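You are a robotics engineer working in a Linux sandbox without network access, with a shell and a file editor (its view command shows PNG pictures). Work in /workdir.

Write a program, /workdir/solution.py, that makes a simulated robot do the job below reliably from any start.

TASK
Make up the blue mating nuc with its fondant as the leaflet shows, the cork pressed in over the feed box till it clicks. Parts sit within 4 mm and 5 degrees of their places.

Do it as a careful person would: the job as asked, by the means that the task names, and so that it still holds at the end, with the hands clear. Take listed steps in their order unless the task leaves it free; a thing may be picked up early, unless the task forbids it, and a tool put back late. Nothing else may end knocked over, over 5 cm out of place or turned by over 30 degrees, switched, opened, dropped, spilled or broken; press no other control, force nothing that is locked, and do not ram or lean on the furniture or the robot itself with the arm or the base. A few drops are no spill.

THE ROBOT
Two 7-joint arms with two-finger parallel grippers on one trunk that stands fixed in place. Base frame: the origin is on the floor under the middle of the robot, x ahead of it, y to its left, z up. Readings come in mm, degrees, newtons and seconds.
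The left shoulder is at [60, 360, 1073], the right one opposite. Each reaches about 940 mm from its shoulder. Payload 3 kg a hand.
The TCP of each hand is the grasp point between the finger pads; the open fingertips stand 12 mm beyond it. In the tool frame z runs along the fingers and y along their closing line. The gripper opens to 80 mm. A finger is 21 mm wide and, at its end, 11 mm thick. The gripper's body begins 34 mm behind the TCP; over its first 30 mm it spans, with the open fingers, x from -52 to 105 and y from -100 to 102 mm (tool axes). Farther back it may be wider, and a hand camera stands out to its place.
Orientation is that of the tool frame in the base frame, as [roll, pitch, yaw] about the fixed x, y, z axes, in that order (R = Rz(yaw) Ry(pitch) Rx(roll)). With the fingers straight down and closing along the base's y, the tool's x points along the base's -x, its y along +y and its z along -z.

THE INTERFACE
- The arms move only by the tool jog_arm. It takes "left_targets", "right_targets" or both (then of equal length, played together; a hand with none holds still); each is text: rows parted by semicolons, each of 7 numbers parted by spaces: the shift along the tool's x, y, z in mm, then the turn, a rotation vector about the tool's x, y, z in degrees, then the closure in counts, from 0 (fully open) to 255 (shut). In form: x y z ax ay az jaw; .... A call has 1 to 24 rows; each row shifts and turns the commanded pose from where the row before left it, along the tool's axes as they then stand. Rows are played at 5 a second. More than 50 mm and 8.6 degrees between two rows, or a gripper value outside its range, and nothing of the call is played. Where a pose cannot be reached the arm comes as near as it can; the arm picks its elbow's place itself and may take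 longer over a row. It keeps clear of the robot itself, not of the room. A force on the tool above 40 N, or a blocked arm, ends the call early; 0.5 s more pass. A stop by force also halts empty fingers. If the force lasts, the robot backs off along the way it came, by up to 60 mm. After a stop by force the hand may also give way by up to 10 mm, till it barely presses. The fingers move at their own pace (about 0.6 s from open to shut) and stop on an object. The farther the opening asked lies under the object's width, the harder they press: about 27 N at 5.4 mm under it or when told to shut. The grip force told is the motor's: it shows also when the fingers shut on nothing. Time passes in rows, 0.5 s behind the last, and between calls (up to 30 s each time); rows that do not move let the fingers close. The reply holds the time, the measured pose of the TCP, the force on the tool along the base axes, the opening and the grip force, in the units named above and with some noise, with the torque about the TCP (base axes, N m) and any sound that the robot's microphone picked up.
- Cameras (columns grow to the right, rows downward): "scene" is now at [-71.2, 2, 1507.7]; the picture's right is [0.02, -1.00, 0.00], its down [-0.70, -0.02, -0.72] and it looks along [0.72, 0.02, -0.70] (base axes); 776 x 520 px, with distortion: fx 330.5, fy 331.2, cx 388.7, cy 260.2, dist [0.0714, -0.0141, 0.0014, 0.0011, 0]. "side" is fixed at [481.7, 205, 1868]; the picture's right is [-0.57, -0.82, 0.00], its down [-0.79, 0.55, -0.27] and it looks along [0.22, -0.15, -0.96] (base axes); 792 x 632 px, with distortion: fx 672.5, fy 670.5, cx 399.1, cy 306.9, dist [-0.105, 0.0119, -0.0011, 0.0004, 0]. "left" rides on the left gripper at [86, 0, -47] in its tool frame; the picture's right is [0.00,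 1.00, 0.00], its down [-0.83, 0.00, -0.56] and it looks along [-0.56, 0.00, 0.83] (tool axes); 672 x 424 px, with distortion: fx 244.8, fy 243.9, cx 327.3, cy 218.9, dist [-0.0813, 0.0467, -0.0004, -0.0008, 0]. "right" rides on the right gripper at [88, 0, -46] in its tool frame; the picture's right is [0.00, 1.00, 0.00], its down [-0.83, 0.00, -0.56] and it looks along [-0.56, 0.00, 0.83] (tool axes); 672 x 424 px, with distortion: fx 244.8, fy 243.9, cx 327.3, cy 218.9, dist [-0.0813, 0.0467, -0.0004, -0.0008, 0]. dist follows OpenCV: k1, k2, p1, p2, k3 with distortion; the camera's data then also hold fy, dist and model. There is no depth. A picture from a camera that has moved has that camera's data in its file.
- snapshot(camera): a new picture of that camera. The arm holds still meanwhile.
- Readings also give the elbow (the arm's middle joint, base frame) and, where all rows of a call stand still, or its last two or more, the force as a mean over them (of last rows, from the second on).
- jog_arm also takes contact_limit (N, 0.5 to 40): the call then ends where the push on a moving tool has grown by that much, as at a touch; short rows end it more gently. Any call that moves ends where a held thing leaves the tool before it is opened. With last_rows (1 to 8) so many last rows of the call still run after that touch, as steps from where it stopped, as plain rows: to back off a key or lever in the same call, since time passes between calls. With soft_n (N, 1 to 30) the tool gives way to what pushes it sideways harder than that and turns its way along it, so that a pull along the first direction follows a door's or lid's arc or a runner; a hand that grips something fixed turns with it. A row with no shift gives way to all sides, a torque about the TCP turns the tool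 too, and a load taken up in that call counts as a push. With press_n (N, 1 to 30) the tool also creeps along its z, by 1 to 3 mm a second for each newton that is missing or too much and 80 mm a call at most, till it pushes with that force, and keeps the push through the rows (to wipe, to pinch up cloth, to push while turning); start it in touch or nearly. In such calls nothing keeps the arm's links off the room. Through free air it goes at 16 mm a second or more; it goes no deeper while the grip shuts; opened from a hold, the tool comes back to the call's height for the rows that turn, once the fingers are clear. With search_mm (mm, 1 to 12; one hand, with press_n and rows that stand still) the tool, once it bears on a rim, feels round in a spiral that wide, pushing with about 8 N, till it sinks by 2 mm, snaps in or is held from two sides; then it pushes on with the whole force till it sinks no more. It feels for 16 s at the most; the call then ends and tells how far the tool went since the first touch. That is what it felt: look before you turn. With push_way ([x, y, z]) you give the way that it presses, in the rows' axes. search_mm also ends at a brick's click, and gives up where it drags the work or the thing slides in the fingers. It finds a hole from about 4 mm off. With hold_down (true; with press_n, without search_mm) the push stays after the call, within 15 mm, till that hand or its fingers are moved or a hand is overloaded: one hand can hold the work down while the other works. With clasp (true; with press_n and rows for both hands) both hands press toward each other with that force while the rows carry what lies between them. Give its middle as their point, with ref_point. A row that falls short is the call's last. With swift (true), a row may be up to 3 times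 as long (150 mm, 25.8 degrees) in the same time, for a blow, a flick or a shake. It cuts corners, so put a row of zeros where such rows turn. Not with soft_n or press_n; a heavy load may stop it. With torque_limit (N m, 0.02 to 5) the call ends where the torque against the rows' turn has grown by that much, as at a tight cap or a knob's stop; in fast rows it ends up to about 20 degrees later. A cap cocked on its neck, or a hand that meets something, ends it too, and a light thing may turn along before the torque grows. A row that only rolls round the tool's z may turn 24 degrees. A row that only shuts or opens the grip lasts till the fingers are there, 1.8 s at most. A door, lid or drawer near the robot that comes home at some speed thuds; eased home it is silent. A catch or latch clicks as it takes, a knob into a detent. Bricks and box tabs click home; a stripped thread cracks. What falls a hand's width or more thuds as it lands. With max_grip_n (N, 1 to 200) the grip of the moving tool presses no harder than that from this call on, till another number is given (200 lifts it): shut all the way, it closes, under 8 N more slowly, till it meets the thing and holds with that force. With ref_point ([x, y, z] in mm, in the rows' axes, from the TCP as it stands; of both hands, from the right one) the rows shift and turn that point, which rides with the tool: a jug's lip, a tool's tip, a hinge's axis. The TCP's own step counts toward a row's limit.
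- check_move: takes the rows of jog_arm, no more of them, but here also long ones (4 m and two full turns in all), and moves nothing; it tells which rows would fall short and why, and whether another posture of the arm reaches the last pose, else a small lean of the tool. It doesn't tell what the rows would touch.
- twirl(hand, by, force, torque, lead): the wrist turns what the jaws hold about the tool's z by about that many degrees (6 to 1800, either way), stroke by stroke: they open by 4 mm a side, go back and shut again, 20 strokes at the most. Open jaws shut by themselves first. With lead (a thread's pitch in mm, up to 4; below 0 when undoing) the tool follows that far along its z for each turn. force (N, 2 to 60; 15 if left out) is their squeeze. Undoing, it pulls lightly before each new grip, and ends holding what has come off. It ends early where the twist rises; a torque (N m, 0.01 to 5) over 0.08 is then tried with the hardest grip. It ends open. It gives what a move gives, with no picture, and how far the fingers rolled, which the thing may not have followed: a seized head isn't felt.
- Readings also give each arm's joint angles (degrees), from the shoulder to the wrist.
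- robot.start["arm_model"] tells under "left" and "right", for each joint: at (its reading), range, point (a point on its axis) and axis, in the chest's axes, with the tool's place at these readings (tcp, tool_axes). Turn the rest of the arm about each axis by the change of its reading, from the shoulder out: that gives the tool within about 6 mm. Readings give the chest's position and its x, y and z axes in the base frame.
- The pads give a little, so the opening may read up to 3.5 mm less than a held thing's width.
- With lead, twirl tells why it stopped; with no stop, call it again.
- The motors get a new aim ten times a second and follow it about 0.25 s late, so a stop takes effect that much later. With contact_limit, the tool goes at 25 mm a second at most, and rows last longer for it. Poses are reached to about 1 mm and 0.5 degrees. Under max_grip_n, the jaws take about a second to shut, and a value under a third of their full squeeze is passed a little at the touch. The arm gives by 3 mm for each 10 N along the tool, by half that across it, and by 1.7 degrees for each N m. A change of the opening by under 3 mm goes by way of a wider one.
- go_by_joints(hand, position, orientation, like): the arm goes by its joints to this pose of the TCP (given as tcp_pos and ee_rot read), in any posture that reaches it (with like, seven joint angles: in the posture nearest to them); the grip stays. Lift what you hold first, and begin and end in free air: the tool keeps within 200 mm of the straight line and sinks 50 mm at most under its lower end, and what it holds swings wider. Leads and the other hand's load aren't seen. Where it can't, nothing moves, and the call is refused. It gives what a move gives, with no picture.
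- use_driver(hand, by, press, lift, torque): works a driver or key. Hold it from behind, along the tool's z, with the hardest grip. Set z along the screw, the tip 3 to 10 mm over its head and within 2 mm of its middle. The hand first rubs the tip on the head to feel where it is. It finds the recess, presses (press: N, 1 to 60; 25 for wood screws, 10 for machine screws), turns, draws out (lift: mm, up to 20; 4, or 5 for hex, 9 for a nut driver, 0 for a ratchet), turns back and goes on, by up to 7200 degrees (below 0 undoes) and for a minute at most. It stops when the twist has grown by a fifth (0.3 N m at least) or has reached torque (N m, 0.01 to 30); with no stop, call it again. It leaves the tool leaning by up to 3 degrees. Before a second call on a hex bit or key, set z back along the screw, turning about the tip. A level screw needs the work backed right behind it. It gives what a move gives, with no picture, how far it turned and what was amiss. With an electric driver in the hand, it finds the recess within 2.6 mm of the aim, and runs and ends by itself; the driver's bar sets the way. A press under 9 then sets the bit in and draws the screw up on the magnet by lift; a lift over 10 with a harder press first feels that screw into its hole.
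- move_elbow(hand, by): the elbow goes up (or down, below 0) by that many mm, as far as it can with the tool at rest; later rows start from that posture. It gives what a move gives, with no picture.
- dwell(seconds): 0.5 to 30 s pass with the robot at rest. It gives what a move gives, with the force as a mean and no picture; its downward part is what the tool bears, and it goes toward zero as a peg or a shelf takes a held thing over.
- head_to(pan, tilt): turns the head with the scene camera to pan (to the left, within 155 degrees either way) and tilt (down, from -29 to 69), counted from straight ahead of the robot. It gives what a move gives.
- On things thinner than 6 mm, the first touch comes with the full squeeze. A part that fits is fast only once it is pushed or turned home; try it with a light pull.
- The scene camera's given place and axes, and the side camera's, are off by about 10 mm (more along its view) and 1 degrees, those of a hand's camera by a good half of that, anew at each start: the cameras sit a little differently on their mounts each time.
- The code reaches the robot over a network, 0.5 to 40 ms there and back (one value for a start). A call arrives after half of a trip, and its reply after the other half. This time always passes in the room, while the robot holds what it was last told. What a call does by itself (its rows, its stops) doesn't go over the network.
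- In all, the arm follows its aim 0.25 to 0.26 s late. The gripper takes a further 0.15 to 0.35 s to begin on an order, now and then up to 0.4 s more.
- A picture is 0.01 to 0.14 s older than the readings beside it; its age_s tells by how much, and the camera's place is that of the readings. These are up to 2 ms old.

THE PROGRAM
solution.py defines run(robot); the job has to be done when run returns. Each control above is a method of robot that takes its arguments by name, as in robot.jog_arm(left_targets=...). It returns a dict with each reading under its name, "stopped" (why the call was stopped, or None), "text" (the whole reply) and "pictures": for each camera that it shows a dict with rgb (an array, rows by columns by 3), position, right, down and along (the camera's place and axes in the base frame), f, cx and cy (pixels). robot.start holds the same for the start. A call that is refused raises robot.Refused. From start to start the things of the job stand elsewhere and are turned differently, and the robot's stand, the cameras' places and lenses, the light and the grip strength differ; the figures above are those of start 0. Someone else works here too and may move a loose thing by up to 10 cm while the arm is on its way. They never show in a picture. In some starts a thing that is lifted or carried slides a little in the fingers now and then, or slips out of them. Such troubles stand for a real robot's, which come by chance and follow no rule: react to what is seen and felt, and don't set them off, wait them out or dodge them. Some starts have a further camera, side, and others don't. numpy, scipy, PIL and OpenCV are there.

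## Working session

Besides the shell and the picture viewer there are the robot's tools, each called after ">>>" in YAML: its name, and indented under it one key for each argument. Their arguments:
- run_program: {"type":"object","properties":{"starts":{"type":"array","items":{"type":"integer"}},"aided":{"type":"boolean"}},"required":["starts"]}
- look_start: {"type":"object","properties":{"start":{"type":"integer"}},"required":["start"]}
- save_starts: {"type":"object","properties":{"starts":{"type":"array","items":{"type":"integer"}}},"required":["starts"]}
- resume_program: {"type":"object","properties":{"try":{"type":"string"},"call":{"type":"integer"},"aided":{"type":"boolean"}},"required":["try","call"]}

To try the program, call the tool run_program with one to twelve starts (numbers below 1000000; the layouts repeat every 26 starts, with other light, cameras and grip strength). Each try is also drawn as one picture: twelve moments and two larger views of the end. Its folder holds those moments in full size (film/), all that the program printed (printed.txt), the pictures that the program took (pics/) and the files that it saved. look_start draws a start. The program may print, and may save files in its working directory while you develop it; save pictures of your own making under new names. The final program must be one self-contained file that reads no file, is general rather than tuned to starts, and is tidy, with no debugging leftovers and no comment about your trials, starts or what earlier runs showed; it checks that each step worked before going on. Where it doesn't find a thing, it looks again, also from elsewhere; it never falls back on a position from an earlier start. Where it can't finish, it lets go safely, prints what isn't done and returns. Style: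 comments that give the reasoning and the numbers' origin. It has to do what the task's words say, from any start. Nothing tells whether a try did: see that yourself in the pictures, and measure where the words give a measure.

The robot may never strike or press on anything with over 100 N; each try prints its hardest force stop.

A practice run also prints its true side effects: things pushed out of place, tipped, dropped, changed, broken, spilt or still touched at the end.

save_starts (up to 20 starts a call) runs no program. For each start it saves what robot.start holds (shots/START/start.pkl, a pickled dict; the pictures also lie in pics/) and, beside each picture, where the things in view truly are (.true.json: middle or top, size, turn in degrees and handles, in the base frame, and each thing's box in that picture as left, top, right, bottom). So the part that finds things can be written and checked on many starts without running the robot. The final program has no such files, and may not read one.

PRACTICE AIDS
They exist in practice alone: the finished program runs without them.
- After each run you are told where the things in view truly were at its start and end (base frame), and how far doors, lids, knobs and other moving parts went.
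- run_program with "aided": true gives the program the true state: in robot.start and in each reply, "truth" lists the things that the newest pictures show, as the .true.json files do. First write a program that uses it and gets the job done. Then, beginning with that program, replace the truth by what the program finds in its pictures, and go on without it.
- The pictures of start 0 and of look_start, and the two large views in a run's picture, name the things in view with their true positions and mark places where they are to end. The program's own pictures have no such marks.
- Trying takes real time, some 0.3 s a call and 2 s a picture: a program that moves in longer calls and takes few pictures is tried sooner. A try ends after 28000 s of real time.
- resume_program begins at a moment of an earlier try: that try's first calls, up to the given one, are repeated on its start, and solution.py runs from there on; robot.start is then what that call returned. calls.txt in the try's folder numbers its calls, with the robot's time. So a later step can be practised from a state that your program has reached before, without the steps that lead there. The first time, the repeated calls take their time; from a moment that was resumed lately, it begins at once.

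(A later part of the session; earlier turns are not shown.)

```bash
cd /workdir && sed -n 830,1290p tmp/final_check.py
```

```text
        self.arms = self.left, self.right
        self.clicks = 0

    def nearest(self, pose):
        return min(self.arms, key=lambda arm: norm((arm.pose - pose)[:3, 3]))

    def jog(self, **arguments):
        """Play rows; False if they were stopped."""
        self.last = self.robot.jog_arm(**arguments)
        self.clicks += any(sound in str(self.last.get("heard")) for sound in ("click", "snap"))
        return not self.last["stopped"]


class Arm:
    def __init__(self, rig, side, sign):
        self.rig, self.side, self.sign = rig, side, sign
        self.shoulder = np.array([60.0, 360.0 * sign, 1073.0])
        self.camera = Camera()
        self.aim = self.pose  # rows count from the commanded pose, so it is tracked here
        self.opening = 80.0  # as commanded; 0 squeezes

    def reading(self, name):
        return self.rig.last[f"{self.side}_{name}"]

    @property
    def pose(self):
        pose = shift(*self.reading("tcp_pos"))
        pose[:3, :3] = Rotation.from_euler("xyz", self.reading("ee_rot"), degrees=True).as_matrix()
        return pose

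    @property
    def width(self):
        return self.reading("gripper_width")

    @property
    def holding(self):
        """Shut on nothing the fingers read 0, on the thinnest part 1.4."""
        return self.opening == 0 and self.width > 0.7

    def wrist(self, poses):
        """The yaw at which the wrist is in the middle of its 328 degrees, and how far the poses are turned from it."""
        away = poses[..., :3, 3] - self.shoulder
        bearing = np.arctan2(away[..., 1], away[..., 0])
        # Tipping the hand sideways takes 1.1 times that angle out of the wrist's turn (fitted to the joint readings).
        sideways = np.arcsin(poses[..., 1, 2] * np.cos(bearing) - poses[..., 0, 2] * np.sin(bearing))
        centre = np.degrees(bearing - 1.1 * sideways) - 45 * self.sign
        yaw = np.degrees(np.arctan2(-poses[..., 1, 0] - poses[..., 0, 1], poses[..., 1, 1] - poses[..., 0, 0]))
        return centre, wrap(yaw - centre)

    def wrist_point(self, poses, inward=None):
        """The last joint's axis is met 207 behind the TCP, and the wrist lies 88 inward of that point (arm_model)."""
        flange = poses[..., :3, 3] - 207 * poses[..., :3, 2]
        return flange + 88 * square_to(poses[..., :3, 2], self.shoulder - flange if inward is None else inward)

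    def forearm_way(self, wrists, elbow=UP):
        """The way up the forearm from the wrist, with the elbow bent out in that direction.

        The upper arm is 327 long and the forearm 393, whose axis passes 12 degrees outside the elbow (arm_model).
        """
        back = self.shoulder - wrists
        reach = np.linalg.norm(back, axis=-1, keepdims=True)
        bend = np.arccos(np.minimum(1, (393 ** 2 + reach ** 2 - 327 ** 2) / (2 * 393 * reach))) + np.radians(12)
        return unit(back) * np.cos(bend) + square_to(unit(back), elbow) * np.sin(bend)

    def forearm(self, pose, elbow=UP):
        """The forearm as (pose, boxes): x runs up it and y along the wrist's axle, which it holds from one side."""
        ahead, wrist = pose[:3, 2], self.wrist_point(pose)
        for _ in range(3):
            way = self.forearm_way(wrist, elbow)
            axle = unit(np.cross(ahead, way))
            if axle @ unit(np.cross(way, elbow)) < -0.6:
                axle = -axle  # the wrist bends backward rather than roll right round
            wrist = self.wrist_point(pose, np.cross(axle, ahead))
        frame = shift(*wrist)
        frame[:3, :3] = np.c_[way, axle, np.cross(way, axle)]
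        return frame, FOREARM

    def overbent(self, poses):
        """Whether the hand points farther above the forearm's line than the wrist's 33 degrees allow with the elbow up."""
        way = self.forearm_way(self.wrist_point(poses))
        above, beside = ((poses[..., :3, 2] * axis).sum(-1) for axis in (square_to(way, UP), unit(np.cross(way, UP))))
        return above > np.maximum(0.3, np.abs(beside) / 1.2)

    def strain(self, poses):
        """0 for a pose within easy reach, a few points near the arm's limits, infinite beyond them.

        The straight arm spans 719 from shoulder to wrist. Only high over the bench is there room to hold the hand level.
        """
        stretch = np.linalg.norm(self.wrist_point(poses) - self.shoulder, axis=-1)
        roll = np.abs(self.wrist(poses)[1])
        level = poses[..., 2, 2] > np.where(poses[..., 2, 3] > TABLE + 280, 0.3, -0.45)
        beyond = (stretch > 712) | (roll > 155) | level | self.overbent(poses)
        return np.where(beyond, np.inf, np.maximum(0, stretch - 680) / 6 + np.maximum(0, roll - 120) / 12)

    def drawn_in(self, pose, reach):
        """The pose, moved level toward the shoulder till it is within reach of it."""
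        away = (pose[:3, 3] - self.shoulder) * [1, 1, 0]
        return shift(*-away * max(0.0, 1 - reach / norm(away))) @ pose

    def eased(self, pose):
        """The pose, drawn in till the arm reaches it with ease."""
        return min((self.drawn_in(pose, reach) for reach in range(900, 500, -15)), key=lambda near: max(2, self.strain(near)))

    @property
    def elbow(self):
        """The direction from the shoulder to the elbow."""
        return unit(self.reading("elbow") - self.shoulder)

    def raise_elbow(self):
        self.rig.last = self.rig.robot.move_elbow(hand=self.side, by=400)
        self.aim = self.pose

    def tidy_elbow(self):
        """Raise an elbow that hangs sideways while the upper arm leans back: reaching out so would turn the shoulder over."""
        for _ in range(2):
            lean, twist = self.reading("joint angles")[1:3]
            if lean < 0 and abs(twist) > 30:
                self.raise_elbow()

    @property
    def twisted(self):
        """Whether the shoulder has turned over, so that its joints are near their ends."""
        return abs(self.reading("joint angles")[2]) > 100

    def untwist(self):
        """Go by the joints to the plainest posture, with the hand straight ahead of the shoulder."""
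        self.rig.last = self.rig.robot.go_by_joints(hand=self.side, position=[540, 360 * self.sign, 1100],
                                                    orientation=[180, 0, 180], like=[0, -10, 0, 125, 0, 65, 0])
        self.aim = self.pose

    def coordinates(self, pose):
        """Position, tilt from straight down, and yaw counted the way round that the wrist can turn."""
        yaw = sum(self.wrist(pose))
        # The tilt turns along with the yaw, which keeps a held thing upright all the way.
        return np.r_[pose[:3, 3], six_of(turn(z=-yaw) @ pose @ DOWN)[3:5], yaw]

    def path(self, goals, step):
        """Poses from the present aim through the goals, within the limits of a row (50 mm, 8.6 degrees)."""
        poses = [self.aim]
        for goal in goals:
            a, b = self.coordinates(poses[-1]), self.coordinates(goal)
            count = int(np.ceil(max(norm((b - a)[:3]) / step, norm((b - a)[3:]) / 8) - 1e-6))
            poses += [shift(*v[:3]) @ turn(z=v[5]) @ turn(*v[3:5]) @ DOWN for v in np.linspace(a, b, count + 1)[1:]]
        return poses

    def go(self, *goals, step=45.0, rest=1, **options):
        """Move through the goals and stand still for rest rows. False if the move was stopped."""
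        poses = self.path(goals, step)
        poses += poses[-1:] * rest
        jaw = round(255 * (1 - self.opening / 80))
        rows = [" ".join(f"{v:.3f}" for v in six_of(inverse(a) @ b)) + f" {jaw}" for a, b in zip(poses, poses[1:])]
        through = all(self.rig.jog(**{f"{self.side}_targets": ";".join(rows[first:first + 24])}, **options)
                      for first in range(0, len(rows), 24))
        # A stop, a push by force or a row out of reach leaves the commanded pose about where the tool is.
        as_told = through and "press_n" not in options and "out of reach" not in self.rig.last["text"]
        self.aim = poses[-1] if as_told else self.pose
        return through

    def shift_to(self, goal, point=(0, 0, 0), **options):
        """Move by what the readings say is left till a point of the tool is where goal puts it.

        The arm wanders up to 3 mm from its aim, but slowly, so over a short way this is exact to its 1 mm steps.
        """
        aim = shift(*(apply(self.aim, point) + apply(goal, point) - apply(self.pose, point)))
        aim[:3, :3] = goal[:3, :3]
        return self.go(aim @ shift(*-np.array(point, float)), **options)

    def settle(self, goal, point=(0, 0, 0), slack=(0.7, 0.7, 0.7), axes=np.eye(3)):
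        """Correct till that point is within slack along the axes, or as near as a few tries get."""
        for _ in range(6):
            miss = (apply(goal, point) - apply(self.pose, point)) @ axes
            if np.all(np.abs(miss) <= slack):
                break
            self.shift_to(goal, point, rest=2)
        if norm(miss) > 4:
            raise Trouble("the arm does not get there")

    def set_opening(self, opening):
        self.opening = opening
        self.go(rest=2)

    def snapshot(self):
        picture = self.rig.robot.snapshot(camera=self.side)["pictures"][self.side]
        # Of its own hand the camera sees only the fingers and the front of the body.
        screens = [(self.pose, hand_boxes(self.width)[:9]), (self.other.pose, hand_boxes(self.other.width))]
        view = View(picture, self.camera, screens)
        # The TCP's reading places the camera more truly than the picture's own data do.
        view.told[:3, 3] = self.pose[:3, 3] + view.told[:3, :3] @ CAMERA[:3, :3].T @ CAMERA[:3, 3]
        return view


# ---------------------------------------------------------------------------
# Finding the things
# ---------------------------------------------------------------------------
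BENCH = (760.0, 0.0), (260.0, 720.0)  # middle and half size of the part of the bench that the arms reach
SEEN = 0.5  # the credit from which a thing counts as seen; true fits get 0.65 to 1


def berth_at(thing, pose, holder_pose):
    """The berth in which the thing stands if it and its holder have these poses, or None."""
    if holder_pose is not None:
        for berth in holder_pose @ np.array(thing.berths):
            if np.all(np.abs(apply(inverse(berth), pose[:3, 3])) < [20, 25, 5]) and abs(berth[:3, 0] @ pose[:3, 0]) > 0.95:
                return berth
    return None


def berth_of(thing, pose):
    return berth_at(thing, pose, thing.holder.pose) if thing.holder else None


def best_fit(kit, thing, views, poses, coarse=None):
    """The best of these rough poses once fitted, and its credit. coarse is a view to fit them to first."""
    riders = [rider for rider in kit.known if rider.rides_on(thing)]
    strangers = kit.around(thing, thing.holder, *riders, *(held for held in kit.things if held.holder is thing))

    def clashes(pose, slack):
        return any(gap(pose, thing.shape.boxes, *other) < -slack for other in strangers)

    best = None, 0.0
    for pose in poses:
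        # Two things cannot be in one place, give or take the error of a rough and of a fitted pose.
        if not clashes(pose, 8):
            others = kit.around(thing, *riders)
            others += [(pose @ inverse(thing.pose) @ rider.pose, rider.shape.boxes) for rider in riders]
            if (berth := berth_of(thing, pose)) is not None:
                pose = fit_in_berth(views, thing, berth, others)
            else:
                pose = fit_resting(views, thing, fit_resting([coarse], thing, pose, others) if coarse else pose, others)
            # The dark holders are hard to see, but each part that stands in one of their berths speaks for them.
            tenants = sum(berth_at(held, held.pose, pose) is not None for held in kit.known if held.holder is thing)
            # A plate or a frame does not stand by itself, so away from its holder it is likely a look-alike.
            homeless = berth is None and thing.holder in kit.known
            worth = credit(views, thing, pose, others) + 0.15 * tenants - 0.25 * homeless
            if worth > best[1] and not clashes(pose, 3):
                best = pose, worth
    return best


def hints(kit, thing):
    """Where a thing may be, going by its holder or by what it holds."""
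    if thing.holder and thing.holder.pose is not None:
        return [thing.holder.pose @ berth for berth in thing.berths]
    for held in kit.known:
        if held.holder is thing and not held.placed:
            # Before its holder is known, a plate may be placed 10 mm off across its slot, and a frame along its bar.
            doubt = np.eye(3)[0 if held.shape.thin else 1]
            return [upright(held.pose) @ shift(*off * doubt) @ inverse(berth) for off in (0, 8, -8) for berth in held.berths]
    return []


def find(kit, thing, views, last):
    """Look for a thing in the views: where it was last, where others suggest, then all over the bench."""
    best = None, 0.0
    for poses in ([] if last is None else [upright(last)], hints(kit, thing)):
        best = max(best, best_fit(kit, thing, views, poses), key=lambda fit: fit[1])
        if best[1] > SEEN + 0.1:
            return best
    alike = [other for other in kit.known if other.colour == thing.colour and other is not thing]
    rest = shift(z=TABLE + (thing.berths[0][2, 3] if thing.berths else 0))
    for view in views:
        poses = proposals(view, view.without(view.tint(thing.colour), alike), thing, rest, *BENCH, 7)
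        best = max(best, best_fit(kit, thing, views, poses, view), key=lambda fit: fit[1])
        if best[1] > 0.85:
            break
    return best


def in_place(kit, thing, views, trust=0.0):
    """Fit a thing afresh where it is believed to be; False if the views do not show it there.

    A shift of less than trust mm is put down to the views, and the thing keeps its pose.
    """
    others = kit.around(thing)
    pose = fit_resting(views, thing, thing.pose, others)
    worth = credit(views, thing, pose, others)
    if worth < SEEN - 0.1:
        return False
    if norm((pose - thing.pose)[:3, 3]) >= trust:
        kit.relocate(thing, pose)
    return True


def shifted(kit, thing, views):
    """Whether the thing fits better somewhere along its own sides, where most of its edges would still line up."""
    others = kit.around(thing, thing.holder)
    for axis in np.argsort(np.abs(thing.pose[2, :3]))[:2]:  # the two that lie level
        pose = sweep(views, thing.shape, thing.pose, thing.pose, {axis: span(110, 2)}, 1.5, others)
        if norm((pose - thing.pose)[:3, 3]) > 6:
            here, there = (credit(views, thing, fit_resting(views, thing, start, others), others) for start in (thing.pose, pose))
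            if there > here + 0.05:
                return True
    return False


def gone(kit, thing, view):
    """Whether the view shows a good part of the thing's place, and bare bench there rather than its colour."""
    core = apply(thing.pose, thing.shape.core)
    core = core[view.sees(core, kit.around(thing))]
    own, bare = (view.values(view.tint(colour), core).sum() for colour in (thing.colour, GREY))
    return len(core) > len(thing.shape.core) / 2 and own < 0.4 * len(core) < bare


def pose_near_seat(kit, thing, seat, play, views):
    """Where a part has come to rest that was let go over its seat, and the credit of that pose.

    If it went down, it lies level within play mm of the seat; caught on a rim it stands clearly higher.
    """
    others, fits = kit.around(thing), []
    if thing.shape.thin:
        views = [view for view in views if abs(apply(inverse(seat), view.pose[:3, 3])[0]) > 50]  # edge-on, a plate tells nothing
    for rise in (0, 5) if thing.shape is CORK else (0, 11, 18, 26):
        level, reach = raised(seat, rise), 9 if rise else play
        swing = np.degrees(2 * play / norm(thing.shape.size[:2])) if thing.presses and not rise else 0
        ranges = {0: span(reach, 1.5), 1: span(reach, 1.5), 5: np.unique(np.linspace(-swing, swing, 9))}
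        first = sweep(views, thing.shape, level, level, ranges, 1.2, others)
        sigma = [2, 2, 2.5, 3, 3, 2] if rise else [min(2, play / 2)] * 2 + [0.3, 0.3, 0.3, 2]
        pose = refine(views, thing.shape, first, first @ shift(z=thing.shape.size[2]), sigma, others)
        if not rise and thing.shape.thin:
            fits.append((pose, support(views, thing.shape, pose, others)))  # down in its slot it shows hardly any colour
        elif not rise or (pose - seat)[2, 3] > min(7, rise - 1):
            fits.append((pose, credit(views, thing, pose, others)))
    # The other fits have more freedom, so they must do clearly better.
    return max(fits, key=lambda fit: fit[1] + 0.2 * (fit is fits[0]))


def pose_in_hand(kit, thing, tool_pose, grip, views):
    """How a part hangs in the fingers. Between flat pads it can only slide and swivel."""
    shape, others = thing.shape, kit.around(thing)
    guess, pads = tool_pose @ inverse(grip.hold), tool_pose @ shift(z=TIP - 8)
    slid = sweep(views, shape, guess, guess, {2: span(10.5, 1.5) - 7.5}, 1.2, others)
    if shape is CORK:
        # Its round edges tell too little for more than the slide downward.
        return refine(views, shape, guess, guess, [0.2, 0.2, 6, 0, 0, 0], others, first=slid)
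    # The pads lie flat on a plate while they hold 12 mm of it; on less, or on a narrow bar, they can rock.
    depth = shape.size[2] - apply(inverse(slid) @ tool_pose, [0, 0, TIP])[2]
    tilt = 0 if shape.thin and depth > 12 else 2
    wide = sweep(views, shape, guess, pads, {0: span(9, 3), 2: span(12, 3) + 6, 4: span(12, 2)}, 2.5, others)
    fits = []
    for first in (slid, wide):
        first = sweep(views, shape, first, pads, {0: span(2, 1), 2: span(2, 1), 3: span(tilt, 1), 4: span(2, 1)}, 1.2, others)
        pose = refine(views, shape, guess, pads, [6, 0.7, 6, tilt, 6, 0.3 + tilt / 3], others, first=first)
        fits.append((pose, credit(views, thing, pose, others)))
    # Sliding down is the likelier, so the freer fit must do clearly better.
    return max(fits, key=lambda fit: fit[1] + 0.05 * (fit is fits[0]))[0]


# ---------------------------------------------------------------------------
# Finding a part that has fallen and may lie any way up
# ---------------------------------------------------------------------------
CELL = 6.0  # of the grid in which the views are laid over each other
SQUARE = poses_of(Rotation.create_group("O"))  # the 24 ways to turn a cube


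def confusable(one, two):
    """Whether two colours overlap."""
    a, b = np.reshape(one, (-1, 1, 3, 2)), np.reshape(two, (1, -1, 3, 2))
    return (np.maximum(a[..., 0], b[..., 0]) < np.minimum(a[..., 1], b[..., 1])).all(2).any()


def likelihood(kit, thing, views):
    """A grid round where the thing went astray, and how far the views agree that it fills each point (-1 to 1)."""
    # Parts bounce up to about 250 mm. The leaflet stands beyond 970, where no hand reaches anyway.
    axes = np.arange(500, 970, CELL), thing.astray[1] + span(330, CELL), TABLE + np.arange(1.5, 230, CELL)
    grid = np.stack(np.meshgrid(*axes, indexing="ij"), -1)
    points, others = grid.reshape(-1, 3), kit.around(thing)
    alike = [other for other in kit.known if other is not thing and confusable(thing.colour, other.colour)]
    pro, contra = np.zeros((2, len(points)))
    for view in views:
        tint = cv2.morphologyEx(view.tint(thing.colour), cv2.MORPH_CLOSE, np.ones((5, 5)))  # fills the plates' slits
        seen = view.sees(points, others)
        # In front of a known thing of like colour, the colour tells little.
        pro[seen] += view.values(0.8 * view.without(tint, alike) + 0.2 * tint, points[seen])
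        contra[seen] += 1 - view.values(tint, points[seen])
    return grid, ((pro - contra - 0.2) / (pro + contra + 1)).reshape(grid.shape[:3])


def flatness(poses):
    """1 for a thing that lies level on one of its sides, fading out by 15 degrees."""
    return np.abs(poses[..., 2, :3]).max(-1) ** 60


def climb(shape, poses, score, steps, dice):
    """Shake each pose by ever smaller steps (mm), keeping what scores better. The best come first."""
    middle, worth = shift(*shape.middle), score(poses)
    for step in steps:
        turns, shifts = dice.normal(0, step, (2, len(poses), 3))
        tried = poses @ middle @ poses_of(Rotation.from_rotvec(turns * 2.5 / norm(shape.size)), shifts) @ inverse(middle)
        new = score(tried)
        poses, worth = np.where((new > worth)[:, None, None], tried, poses), np.maximum(new, worth)
    return poses[np.argsort(-worth)]


def distinct(shape, poses, apart, count):
    """The first poses that do not fill the same space as an earlier one, to within that distance."""
    chosen, places = [], apply_all(poses, corners([shape.bounds]))
    while len(poses) and len(chosen) < count:
        chosen.append(poses[0])
        far = np.linalg.norm(places[:, :, None] - places[0], axis=3).min(2).max(1) > apart
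        poses, places = poses[far], places[far]
    return np.array(chosen)


def rough_poses(kit, thing, views):
    """Draw random poses to the thing's colour and then to its edges, and give the best."""
    shape, dice = thing.shape, np.random.default_rng(len(views))
    grid, values = likelihood(kit, thing, views)
    if not len(likely := grid[values > 0.1]):
        return
    values = np.pad(values, 1, constant_values=-1)
    shell = shape.middle + np.array([way for way in itertools.product((-1, 0, 1), repeat=3) if any(way)]) * (shape.size / 2 + 10)

    def lookup(places):
        cell = np.clip(((places - grid[0, 0, 0]) / CELL + 1.5).astype(int), 0, np.array(values.shape) - 1)
        return values[cell[..., 0], cell[..., 1], cell[..., 2]]

    def colour(poses):
        """The colour has to fill the thing and end round it; and what has fallen lies low, and mostly flat."""
        inside, outside = apply_all(poses, shape.core[:60]), apply_all(poses, shell)
        rest = flatness(poses) / 10 - (inside[..., 2].mean(1) - TABLE) / 500
        return lookup(inside).mean(1) - np.maximum(lookup(outside), 0).mean(1) + rest

    def edges(blur):
        few = np.linspace(0, len(shape.points) - 1, 70).astype(int)
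        grains = [(view, view.grain(blur) + directions(view.tint(thing.colour), blur) / 2) for view in views]
        return lambda poses: colour(poses) / 2 + np.mean([view.agreement(shape, few, poses, grain) for view, grain in grains], 0)

    flat = poses_of(Rotation.from_euler("z", dice.uniform(0, 7, (6000, 1)))) @ dice.choice(SQUARE, 6000)
    poses = np.concatenate([flat, poses_of(Rotation.from_quat(dice.normal(size=(6000, 4))))])
    poses[:, :3, 3] = dice.choice(likely, 12000) - np.einsum("nij,nj->ni", poses[:, :3, :3], dice.choice(shape.core, 12000))
    poses = climb(shape, poses, colour, [12] * 4, dice)[:2000]
    poses = distinct(shape, climb(shape, poses, colour, np.linspace(10, 2, 50), dice), 12, 200)
    poses = distinct(shape, climb(shape, poses, edges(4.0), np.linspace(5, 1, 40), dice), 8, 5)
    # A thing fills about the same space turned over or end for end, so each is tried those ways too.
    flips = SQUARE[np.abs(np.abs(SQUARE[:, :3, :3]) @ shape.size - shape.size).max(1) < 35]
    pivot = shift(*shape.points.mean(0))
    flips, fine = pivot @ flips @ inverse(pivot), edges(1.5)
    for pose in poses:
        yield from climb(shape, pose @ flips, fine, np.linspace(3, 0.5, 60), dice)[:4]


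def handle_shows(views, pose, others):
    """Whether there is wood wherever the roof's handle would be in sight (-1 to 1): white on white, its edges tell too little."""
    core, screens = apply(pose, HANDLE.core), [*others, (pose, ROOF.boxes[:-1])]
    shown = np.concatenate([view.values(view.tint(PINE), core)[view.sees(core, screens)] for view in views])
    return (2 * shown.sum() - len(shown)) / (len(shown) + 30)


def find_fallen(kit, thing, views):
    """The pose of a thing that is astray, and its credit."""
    shape, others, fits = thing.shape, kit.around(thing), [(0.0, None, 0.0)]
    for pose in rough_poses(kit, thing, views):
        pose = refine(views, shape, pose, pose @ shift(*shape.middle), [4] * 6, others, (4, 3, 2, 1.5, 1.5))
        core = apply(pose, shape.core)
        buried = sum(other.shape.contains(apply(inverse(other.pose), core)) for other in kit.known if other is not thing)
        if np.mean(buried + (core[:, 2] < TABLE - 3)) < 0.15:
            worth = credit(views, thing, pose, others)
            # Where the views leave a doubt, lying level is likelier than not, and right way up than upside down.
            rank = worth + support(views, shape, pose, others) + flatness(pose) / 8 + pose[2, 2] / 50
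            # It has to rest on something, neither floating nor sunk in by more than the 1.5 mm that a fit errs.
            rank -= np.clip(abs(room(pose, shape.boxes, [*others, BENCH_TOP])) - 1.5, 0, 5) / 16
```

```bash
cd /workdir && sed -n 1290,1700p tmp/final_check.py
```

```text
            rank -= np.clip(abs(room(pose, shape.boxes, [*others, BENCH_TOP])) - 1.5, 0, 5) / 16
            rank += handle_shows(views, pose, others) / 3 if thing is kit.roof else 0
            # Of the turns that leave it the same, the one whose sides stand upright suits the fingers.
            fits.append((rank, min(pose @ thing.twins, key=lambda twin: abs(twin[2, 1])), worth))
    return max(fits, key=lambda fit: fit[0])[1:]


# ---------------------------------------------------------------------------
# Choosing a hand and a grip
# ---------------------------------------------------------------------------
BENCH_TOP = (np.eye(4), np.array([box((500, 1200), 1000, (0, TABLE))]))
RELEASE = 7.0  # how far the fingers open to let go


def room(pose, boxes, obstacles):
    """Clearance between a set of boxes and the obstacles."""
    near = [obstacle for obstacle in obstacles if obstacle is BENCH_TOP or norm(obstacle[0][:2, 3] - pose[:2, 3]) < 380]
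    return min([gap(pose, boxes, *obstacle) for obstacle in near], default=np.inf)


def headroom(pose, boxes, obstacles, margin=1.5):
    """How far the boxes have to be raised to keep that margin from the obstacles."""
    rise = 0.0
    while (short := margin - room(raised(pose, rise), boxes, obstacles)) > 0.05:
        rise += max(short, 0.7)
    return max(rise, TABLE + margin - apply(pose, corners(boxes))[:, 2].min())


class Plan:
    """Which arm takes a thing by which grip, how far its fingers open for it, and which way round it is put down.

    hold is the thing's pose in the tool frame; origin is the pose to which it is put back if need be.
    """

    def __init__(self, thing, arm, grip, twin, opening, price):
        self.thing, self.arm, self.grip, self.twin, self.opening, self.price = thing, arm, grip, twin, opening, price
        self.hold, self.origin = inverse(grip.hold), None


class Planner:
    """Plans moves of one thing from one pose, by one of the arms and grips given. obstacles are in the way only at the start."""

    def __init__(self, arms, kit, thing, start, grips, obstacles=()):
        self.arms, self.thing, self.start, self.grips = arms, thing, start, grips
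        self.others, self.cruise = kit.around(thing), kit.cruise
        self.neighbours = [*self.others, *obstacles]
        self.holds = np.array([grip.hold for grip in grips])
        takes = start @ np.array([grip.take for grip in grips])
        self.prices = np.array([grip.price for grip in grips]) + [self.strain(arm, takes, start) for arm in arms]
        self.rooms = {}
        self.margin = 12 if thing.astray is None else 22  # for the forearm, which reaches down to fallen parts at odd angles

    def strain(self, arm, tools, pose):
        """The strain both down there and with the thing lifted to cruising height."""
        lift = max(0.0, self.cruise - apply(pose, corners([self.thing.shape.bounds]))[:, 2].min())
        return np.maximum(arm.strain(tools), arm.strain(raised(tools, lift)))

    def access(self, grip):
        """The clearance of the open hand as it takes the thing, and the opening that gives the most."""
        if grip not in self.rooms:
            take, options = self.start @ grip.take, [(0, 0)]
            for margin in (8, 6, 4):
                opening = min(80, grip.width + 2 * margin)
                hand = hand_boxes(opening)
                # To pick up what lies flat, the fingertips have to touch the bench.
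                touch = 0 if self.thing.astray is None else 2.5
                if gap(take, hand, *BENCH_TOP) + touch > 0.9 and gap(take, hand, self.start, self.thing.shape.boxes) > 0.9:
                    options.append((min(room(take, hand, self.neighbours), margin + 1), opening))
                    if options[-1][0] > margin - 1 or options[-1][0] < -4:
                        break
            self.rooms[grip] = max(options)
        return self.rooms[grip]

    def takes(self):
        """All ways to pick the thing up, about the cheapest first."""
        for a, g in ranked(self.prices):
            arm, grip = self.arms[a], self.grips[g]
            clear, opening = self.access(grip)
            if clear > 2.5 and forearm_free(arm, self.start @ grip.take, self.neighbours, self.margin):
                yield Plan(self.thing, arm, grip, np.eye(4), opening, self.prices[a, g] + (9 - clear) / 2)

    def to(self, seat, limit=np.inf):
        """The cheapest plan that takes the thing to that seat, or None if there is none under the limit.

        The price adds up strain on the arm, tight clearance, and the fall left when the fingers cannot follow it down.
        """
        puts = seat @ self.thing.twins[:, None] @ self.holds
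        prices = self.prices[:, None] + [self.strain(arm, puts, seat) for arm in self.arms]
        best = None
        for a, t, g in ranked(prices):
            if prices[a, t, g] >= limit:
                break
            arm, grip = self.arms[a], self.grips[g]
            clear, opening = self.access(grip)
            price = prices[a, t, g] + (9 - clear) / 2
            if clear > 2.5 and price < limit:
                fall = headroom(puts[t, g], hand_boxes(grip.width + RELEASE), self.others)
                ends = (self.start @ grip.take, self.neighbours), (raised(puts[t, g], fall), self.others)
                if price + fall / 4 < limit and all(forearm_free(arm, *end, self.margin) for end in ends):
                    limit = price + fall / 4
                    best = Plan(self.thing, arm, grip, self.thing.twins[t], opening, limit)
        return best


def ranked(prices):
    """The indices of the finite prices, from the lowest up."""
    return zip(*np.unravel_index(np.argsort(prices, axis=None)[:np.isfinite(prices).sum()], prices.shape))


def meetings(kit, giver):
    """Poses in which to hold a thing out to the other hand, the most comfortable first.

    The giver's fingers and the thing's own downward way, along which the taker comes, meet from left and right.
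    """
    hold, down = giver.grip.hold, -UP
    apart = hold[:3, 2] - down
    between = (hold[:3, 3] + giver.thing.shape.middle + UP * giver.thing.shape.size[2] / 2) / 2
    # High enough for the thing, or a level wrist, to clear everything.
    height = kit.cruise + max(150, np.linalg.norm(corners([giver.thing.shape.bounds]) - between, axis=1).max())
    level = np.eye(4)
    level[:3, :3] = Rotation.align_vectors([0, -giver.arm.sign, 0], apart + 1e-6)[0].as_matrix()
    poses = np.array([shift(600, 0, height) @ turn(y=angle) @ level @ shift(*-between) for angle in range(0, 360, 20)])
    # Hands that point down and a little forward leave the wrists the most play.
    prices = giver.arm.strain(poses @ hold) - 3 * poses[:, :3, :3] @ (hold[:3, 2] + down) @ [0.4, 0, -0.9]
    return [poses[k] for k, in ranked(prices)]


def plan_taking_over(kit, giver, pose, seat):
    """How the other hand takes a thing that the giver holds out at that pose, and puts it on the seat."""
    thing = giver.thing
    hand = pose @ giver.grip.hold, hand_boxes(giver.grip.width + RELEASE)
    grips = [grip for grip in thing.grips if gap(pose @ grip.take, hand_boxes(min(80, grip.width + 12)), *hand) > 5]
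    return Planner([giver.arm.other], kit, thing, pose, grips, [hand]).to(seat) if grips else None


def plan_handover(kit, planner, seat):
    """The giver's plan and the pose in which it holds the thing out, if there is one: the best of the first few that work."""
    def options():
        for giver in itertools.islice(planner.takes(), 400):
            for pose in meetings(kit, giver)[:3]:
                if taker := plan_taking_over(kit, giver, pose, seat):
                    yield giver.price + taker.price, giver, pose
                    break

    return min(itertools.islice(options(), 8), key=lambda option: option[0], default=(0,))[1:]


def forearm_free(arm, pose, obstacles, margin=12, elbow=UP):
    """The margin is wide because the arm picks its elbow's place itself."""
    return room(*arm.forearm(pose, elbow), [*obstacles, BENCH_TOP]) > margin


def plan_slide(arms, kit, thing, goal):
    """The arm and the press with which to slide a thing to goal, or None."""
    others = kit.around(thing)
    options = [(press.price + max(arm.strain(raised(pose @ press.take, rise)) for pose in (thing.pose, goal) for rise in (0, 130))
                + norm((arm.pose - goal)[:3, 3]) / 200, arm, press) for arm in arms for press in thing.presses]
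    for price, arm, press in sorted(options, key=lambda option: option[0]):
        if price < np.inf and all(room(pose @ press.take, hand_boxes(press.width), others) > 1.5
                                  and forearm_free(arm, pose @ press.take, others) for pose in (thing.pose, goal)):
            return arm, press
    return None


def free_places(kit, thing, views):
    """Poses on bare bench with 25 mm of room round them, the nearest to the thing first."""
    others, outline = kit.around(thing), [thing.shape.bounds]
    spots = [np.array(spot) for spot in itertools.product(range(600, 860, 50), range(-600, 601, 50))]
    for spot in sorted(spots, key=lambda spot: norm(spot - thing.pose[:2, 3])):
        for yaw in range(0, 360, 45):
            pose = shift(*spot, TABLE) @ turn(z=yaw)
            low, high = (extreme(apply(pose, corners(outline)), 0) for extreme in (np.min, np.max))
            floor = np.array(list(itertools.product(*(cells(low[k] - 25, high[k] + 25, 12) for k in (0, 1)), [TABLE])))
            # What the kit's own things hide from the cameras is known to be bare; the rest must look it.
            bare = np.concatenate([view.values(view.tint(GREY), floor)[view.sees(floor, kit.around())] for view in views])
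            if room(pose, np.array(outline), others) > 25 and len(bare) > len(floor) / 4 and bare.mean() > 0.93:
                yield pose


# ---------------------------------------------------------------------------
# The job
# ---------------------------------------------------------------------------
class Step:
    """A part and its seat in the frame of its host.

    mouths are the heights over the seat at which it enters an opening, and play is how far from
    the seat it can come to rest. It is let go over the point beside the seat that is given as entry,
    and the opened fingers leave by way of parting; both are in the axes of the seat.
    """

    def __init__(self, thing, host, local, mouths, play=1.5, entry=(0, 0), parting=(0, 0)):
        self.thing, self.host, self.local, self.mouths, self.play = thing, host, local, mouths, play
        self.aside, self.parting = shift(*entry), np.array(parting)

    @property
    def seat(self):
        return self.host.pose @ self.local

    @property
    def entry(self):
        return self.seat @ self.aside

    @property
    def goal(self):
        """The seat, the way round that the part lies."""
        return self.thing.nearest_twin(self.seat, self.thing.pose)

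    def miss(self):
        return self.thing.shape.apart(self.thing.pose, self.goal)

    def within_sliding(self):
        """Whether the part lies level on its seat, or so near it that the fingertips can slide it there."""
        off = six_of(inverse(self.goal) @ self.thing.pose)
        return abs(off[2]) < 3.5 and norm(off[3:5]) < 4 and abs(off[5]) < 20 and norm(off[:2]) < (55 if self.thing.presses else 4)

    def fulfilled(self):
        """Whether the part sits within the 4 mm and 5 degrees that the task allows, less a margin for the cameras."""
        middle = shift(*self.thing.shape.middle)
        off = six_of(inverse(self.goal @ middle) @ self.thing.pose @ middle)
        return norm(off[:3]) < 3.6 and (norm(off[3:]) < 4.5 or self.thing.shape is CORK)


def parking(thing, local, **details):
    """The step that puts a plate or a frame into one of its berths."""
    return Step(thing, thing.holder, local, [thing.holder.shape.size[2] - local[2, 3]], **details)


class Job:
    def __init__(self, robot):
        self.rig, self.kit = Rig(robot), Kit()
        self.survey = []  # the latest pictures of the whole bench
        self.fresh = False  # whether nothing has been moved since they were taken
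        self.shunned = set()  # grips that have failed
        self.held = None  # the plan of the part that is in a hand
        self.doubts = {}  # what to report about parts that are in place but perhaps not quite right

    # -- Moving about --------------------------------------------------------
    def route(self, arm, goal, load):
        """The poses by which to go to goal over the top of everything; load are the corners of a held thing in the tool frame."""
        way = [arm.aim, goal]
        if norm((arm.coordinates(arm.aim) - arm.coordinates(goal))[3:]) > 30:
            # Far out there is no reach to spare for turning the hand, so it turns nearer in.
            way[1:1] = [arm.drawn_in(end, 720) for end in way]
            # Leaning by over 52 degrees, it would sweep through poses that the wrist cannot take, so it turns while straight.
            if max(end[2, 2] for end in way) > -0.61:
                way[2:2] = [tool(end[:3, 3], arm.coordinates(end)[5]) for end in way[1:3]]
        # A load that is turned over on the way may hang lower there than at either end.
        hang = min((load @ pose[2, :3]).min(initial=0) for pose in arm.path(way, 45))
        return [raised(pose, max(0.0, self.kit.cruise - pose[2, 3] - min(hang, (HAND @ pose[2, :3]).min()))) for pose in way]

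    def travel(self, arm, goal, load=np.zeros((0, 3)), make_way=True):
        """Go to goal by that route, with the other arm out of the way, and check that the hand got there."""
        outline = np.vstack([HAND, load])
        # The forearms lead back to their own shoulders, so the arms are clear while the hands keep their order along y.
        mine = arm.sign * goal[1, 3] - np.linalg.norm((outline @ goal[:3, :3].T)[:, :2], axis=1).max()
        if make_way and mine < (arm.sign * apply(arm.other.pose, HAND)[:, 1]).max() + 50:
            self.stand_aside(arm.other)
        for _ in range(3):
            if norm((arm.aim - arm.pose)[:3, 3]) > 3:
                arm.aim = arm.pose  # each push leaves the two apart by what the arm gave
            if arm.twisted:
                arm.go(raised(self.route(arm, goal, load)[0], 70), rest=2)  # going by the joints, the hand may sink 50 mm
                arm.untwist()
            if not arm.go(*self.route(arm, goal, load), goal, rest=2):
                raise Trouble("the part slipped out" if len(load) and not arm.holding else "the arm was stopped")
            arm.tidy_elbow()
            off = six_of(inverse(goal) @ arm.pose)
            if norm(off[:3]) < 10 and norm(off[3:]) < 4:
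                return
            # The shoulder may have run into its stop, from which it is freed close in.
            aloft = self.route(arm, goal, load)[0]
            arm.go(aloft, arm.drawn_in(aloft, 480), rest=2)
            arm.tidy_elbow()
        raise Trouble("the arm does not get there")

    def stand_aside(self, arm):
        self.travel(arm, tool([620, 660 * arm.sign, 1060], -90 * arm.sign), make_way=False)

    def look_from(self, arm, eye, yaw, lean):
        self.travel(arm, arm.eased(camera_at(np.array(eye, float), yaw, lean)))
        return arm.snapshot()

    def watch(self, arm, step):
        """Put the arm's camera beside the seat, low enough to see under the hand that works there."""
        seat = step.seat
        yaw = heading(self.kit.nuc.pose) + (0 if arm.sign > 0 else 180)
        back = -turn(z=yaw)[:3, 0]
        # The watching fingers reach 105 mm ahead of their camera; that leaves 85 between the hands.
        eye = seat[:3, 3] + back * (190 + max(100, ((apply(arm.other.pose, HAND) - seat[:3, 3]) @ back).max()))
        eye[2] = max(seat[2, 3] + step.mouths[0] + step.thing.shape.size[2] + 45, self.kit.cruise + 60)
        self.travel(arm, arm.eased(camera_at(eye, yaw, -30)), make_way=False)

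    # -- Taking stock --------------------------------------------------------
    def overview(self):
        """From 460 mm up, a picture in front of each shoulder shows all of the bench within reach."""
        return [self.look_from(arm, [700, 280 * arm.sign, TABLE + 460], 180, 34) for arm in self.rig.arms]

    def other_views(self):
        """Nearer pictures, from places that see past whatever hid a thing from the overview."""
        for (x, y, lean), arm in itertools.product(((600, 120, 25), (780, 400, 34), (600, 480, 25), (780, 100, 34)), self.rig.arms):
            yield self.look_from(arm, [x, y * arm.sign, TABLE + 360], 180, lean)

    def views_round(self, arm, point):
        """Three pictures of a place from 300 mm over the bench, or 180 over a high place, each from another side."""
        over = shift(point[0], point[1], max(TABLE + 300, point[2] + 180))
        # Beyond the shoulder's line the wrist does not turn so far, and the three sides turn outward with the arm.
        outward = max(0.0, np.degrees(np.arctan2(arm.sign * point[1] - 360, point[0] - 150))) * arm.sign
        self.stand_aside(arm.other)
        return [self.look_from(arm, apply(over @ turn(z=outward), eye), outward + yaw, lean)
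                for eye, yaw, lean in (([40, 0, 0], 180, 25), ([0, 80 * arm.sign, 0], -90 * arm.sign, 0), ([-80, 0, 0], 0, 0))]

    def calibrate(self):
        """Find the nuc, and measure on it how the cameras sit."""
        nuc = self.kit.nuc
        self.survey = self.overview()
        for view in self.survey:
            view.camera.grey = view.bench_colour()
        for view in itertools.chain(self.survey, self.other_views()):
            # Before this the edges are a few pixels off, so a lower credit has to do.
            pose, worth = find(self.kit, nuc, [view], None)
            if worth > 0.4:
                close = [view for arm in self.rig.arms for view in self.views_round(arm, pose[:3, 3])]
                pose = calibrate(close, NUC, pose)
                if min(support([view], NUC, pose) for view in close) > 0.6:
                    nuc.pose = pose
                    return
        raise Trouble("the nuc is not to be seen")

    def take_stock(self):
        """Find in the survey everything that is not yet built in."""
        kit = self.kit
        last = {thing: thing.pose for thing in kit.things if not thing.placed}
        for thing in kit.things[1:]:
            if not thing.placed:
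                thing.pose = thing.base = None
        for thing, pose in last.items():
            if thing.astray is None and not self.seek(thing, self.survey, pose) and not thing.grips and pose is not None:
                thing.pose = pose  # hidden as it may be, it is still in the way
        if NUC.apart(kit.nuc.pose, last[kit.nuc]) < 5:
            kit.relocate(kit.nuc, last[kit.nuc])  # it has not moved, and close views placed it better
        self.fresh = True

    def resurvey(self):
        self.survey = self.overview()
        self.take_stock()

    def seek(self, thing, views, last=None):
        kit = self.kit
        pose, worth = find(kit, thing, views, last)
        if worth > SEEN:
            kit.relocate(thing, pose)
        for held in kit.known:
            if held.base is None and (berth := berth_of(held, held.pose)) is not None:
                held.base = held.holder
                if held is not thing:
                    held.pose = fit_in_berth(views, held, berth, kit.around(held))
        return worth > SEEN

    def search(self, *things):
        """Look from elsewhere for those of the things that the survey did not show."""
        views = self.other_views()
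        while missing := [thing for thing in things if thing.pose is None]:
            if (view := next(views, None)) is None:
                raise Trouble(f"the {missing[0].name} is not to be seen")
            for thing in missing:
                self.seek(thing, [view])

    def track_down(self, step):
        """Find a part that is astray: look from all round at the likeliest place, till close views bear it out."""
        kit, thing, views, looked = self.kit, step.thing, list(self.survey), []
        places = [thing.astray + way for way in ([0, 0, 0], [0, 170, 0], [0, -170, 0], [150, 0, 0])]

        def new(place):
            return all(norm((place - spot)[:2]) > 90 for spot in looked)

        for _ in range(5):
            thing.pose, worth = find_fallen(kit, thing, views)
            if looked:
                # A part that fell into its seat shows too little there for that search.
                pose, seated = pose_near_seat(kit, thing, step.entry, step.play, views[2:])
                if seated > max(worth, 0.4) and np.any(tints(views, thing, pose, kit.around(thing)) > 0.5):
                    thing.pose, worth = pose, seated
            if worth > 0.4:
                outline = apply(thing.pose, corners([thing.shape.bounds]))
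                places.insert(0, np.r_[outline.mean(0)[:2], outline[:, 2].max()])
                if worth > SEEN - 0.05 and not new(places[0]):
                    if step.within_sliding():
                        thing.base, thing.astray = step.host, None
                    return
            for place in itertools.islice(filter(new, places), 1):
                looked.append(place)
                views += self.views_round(self.rig.arms[int(place[1] < 0)], place)
        thing.pose = None
        raise Lost(f"the {thing.name} has fallen and is not to be seen")

    # -- Taking a part -------------------------------------------------------
    def stance(self, thing):
        """The pose in which a thing is gripped: the fingers straighten a plate that leans in its slot."""
        return upright(thing.pose) if thing.base is self.kit.block else thing.pose

    def planner(self, thing, start=None):
        """A planner for the thing as it lies, or as it would stand upright at start."""
        grips = thing.grips + (thing.spare_grips if start is None and thing.astray is not None else [])
        start = self.stance(thing) if start is None else start
        return Planner(self.rig.arms, self.kit, thing, start, [grip for grip in grips if grip not in self.shunned])

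    def confirm(self, thing, view):
        """Check in a close view that a thing and its neighbours are where they were, and note its exact pose."""
        kit = self.kit
        # The hand that takes a plate sees it edge-on, so there the block has to tell.
        anchor = kit.block if thing.base is kit.block else thing
```

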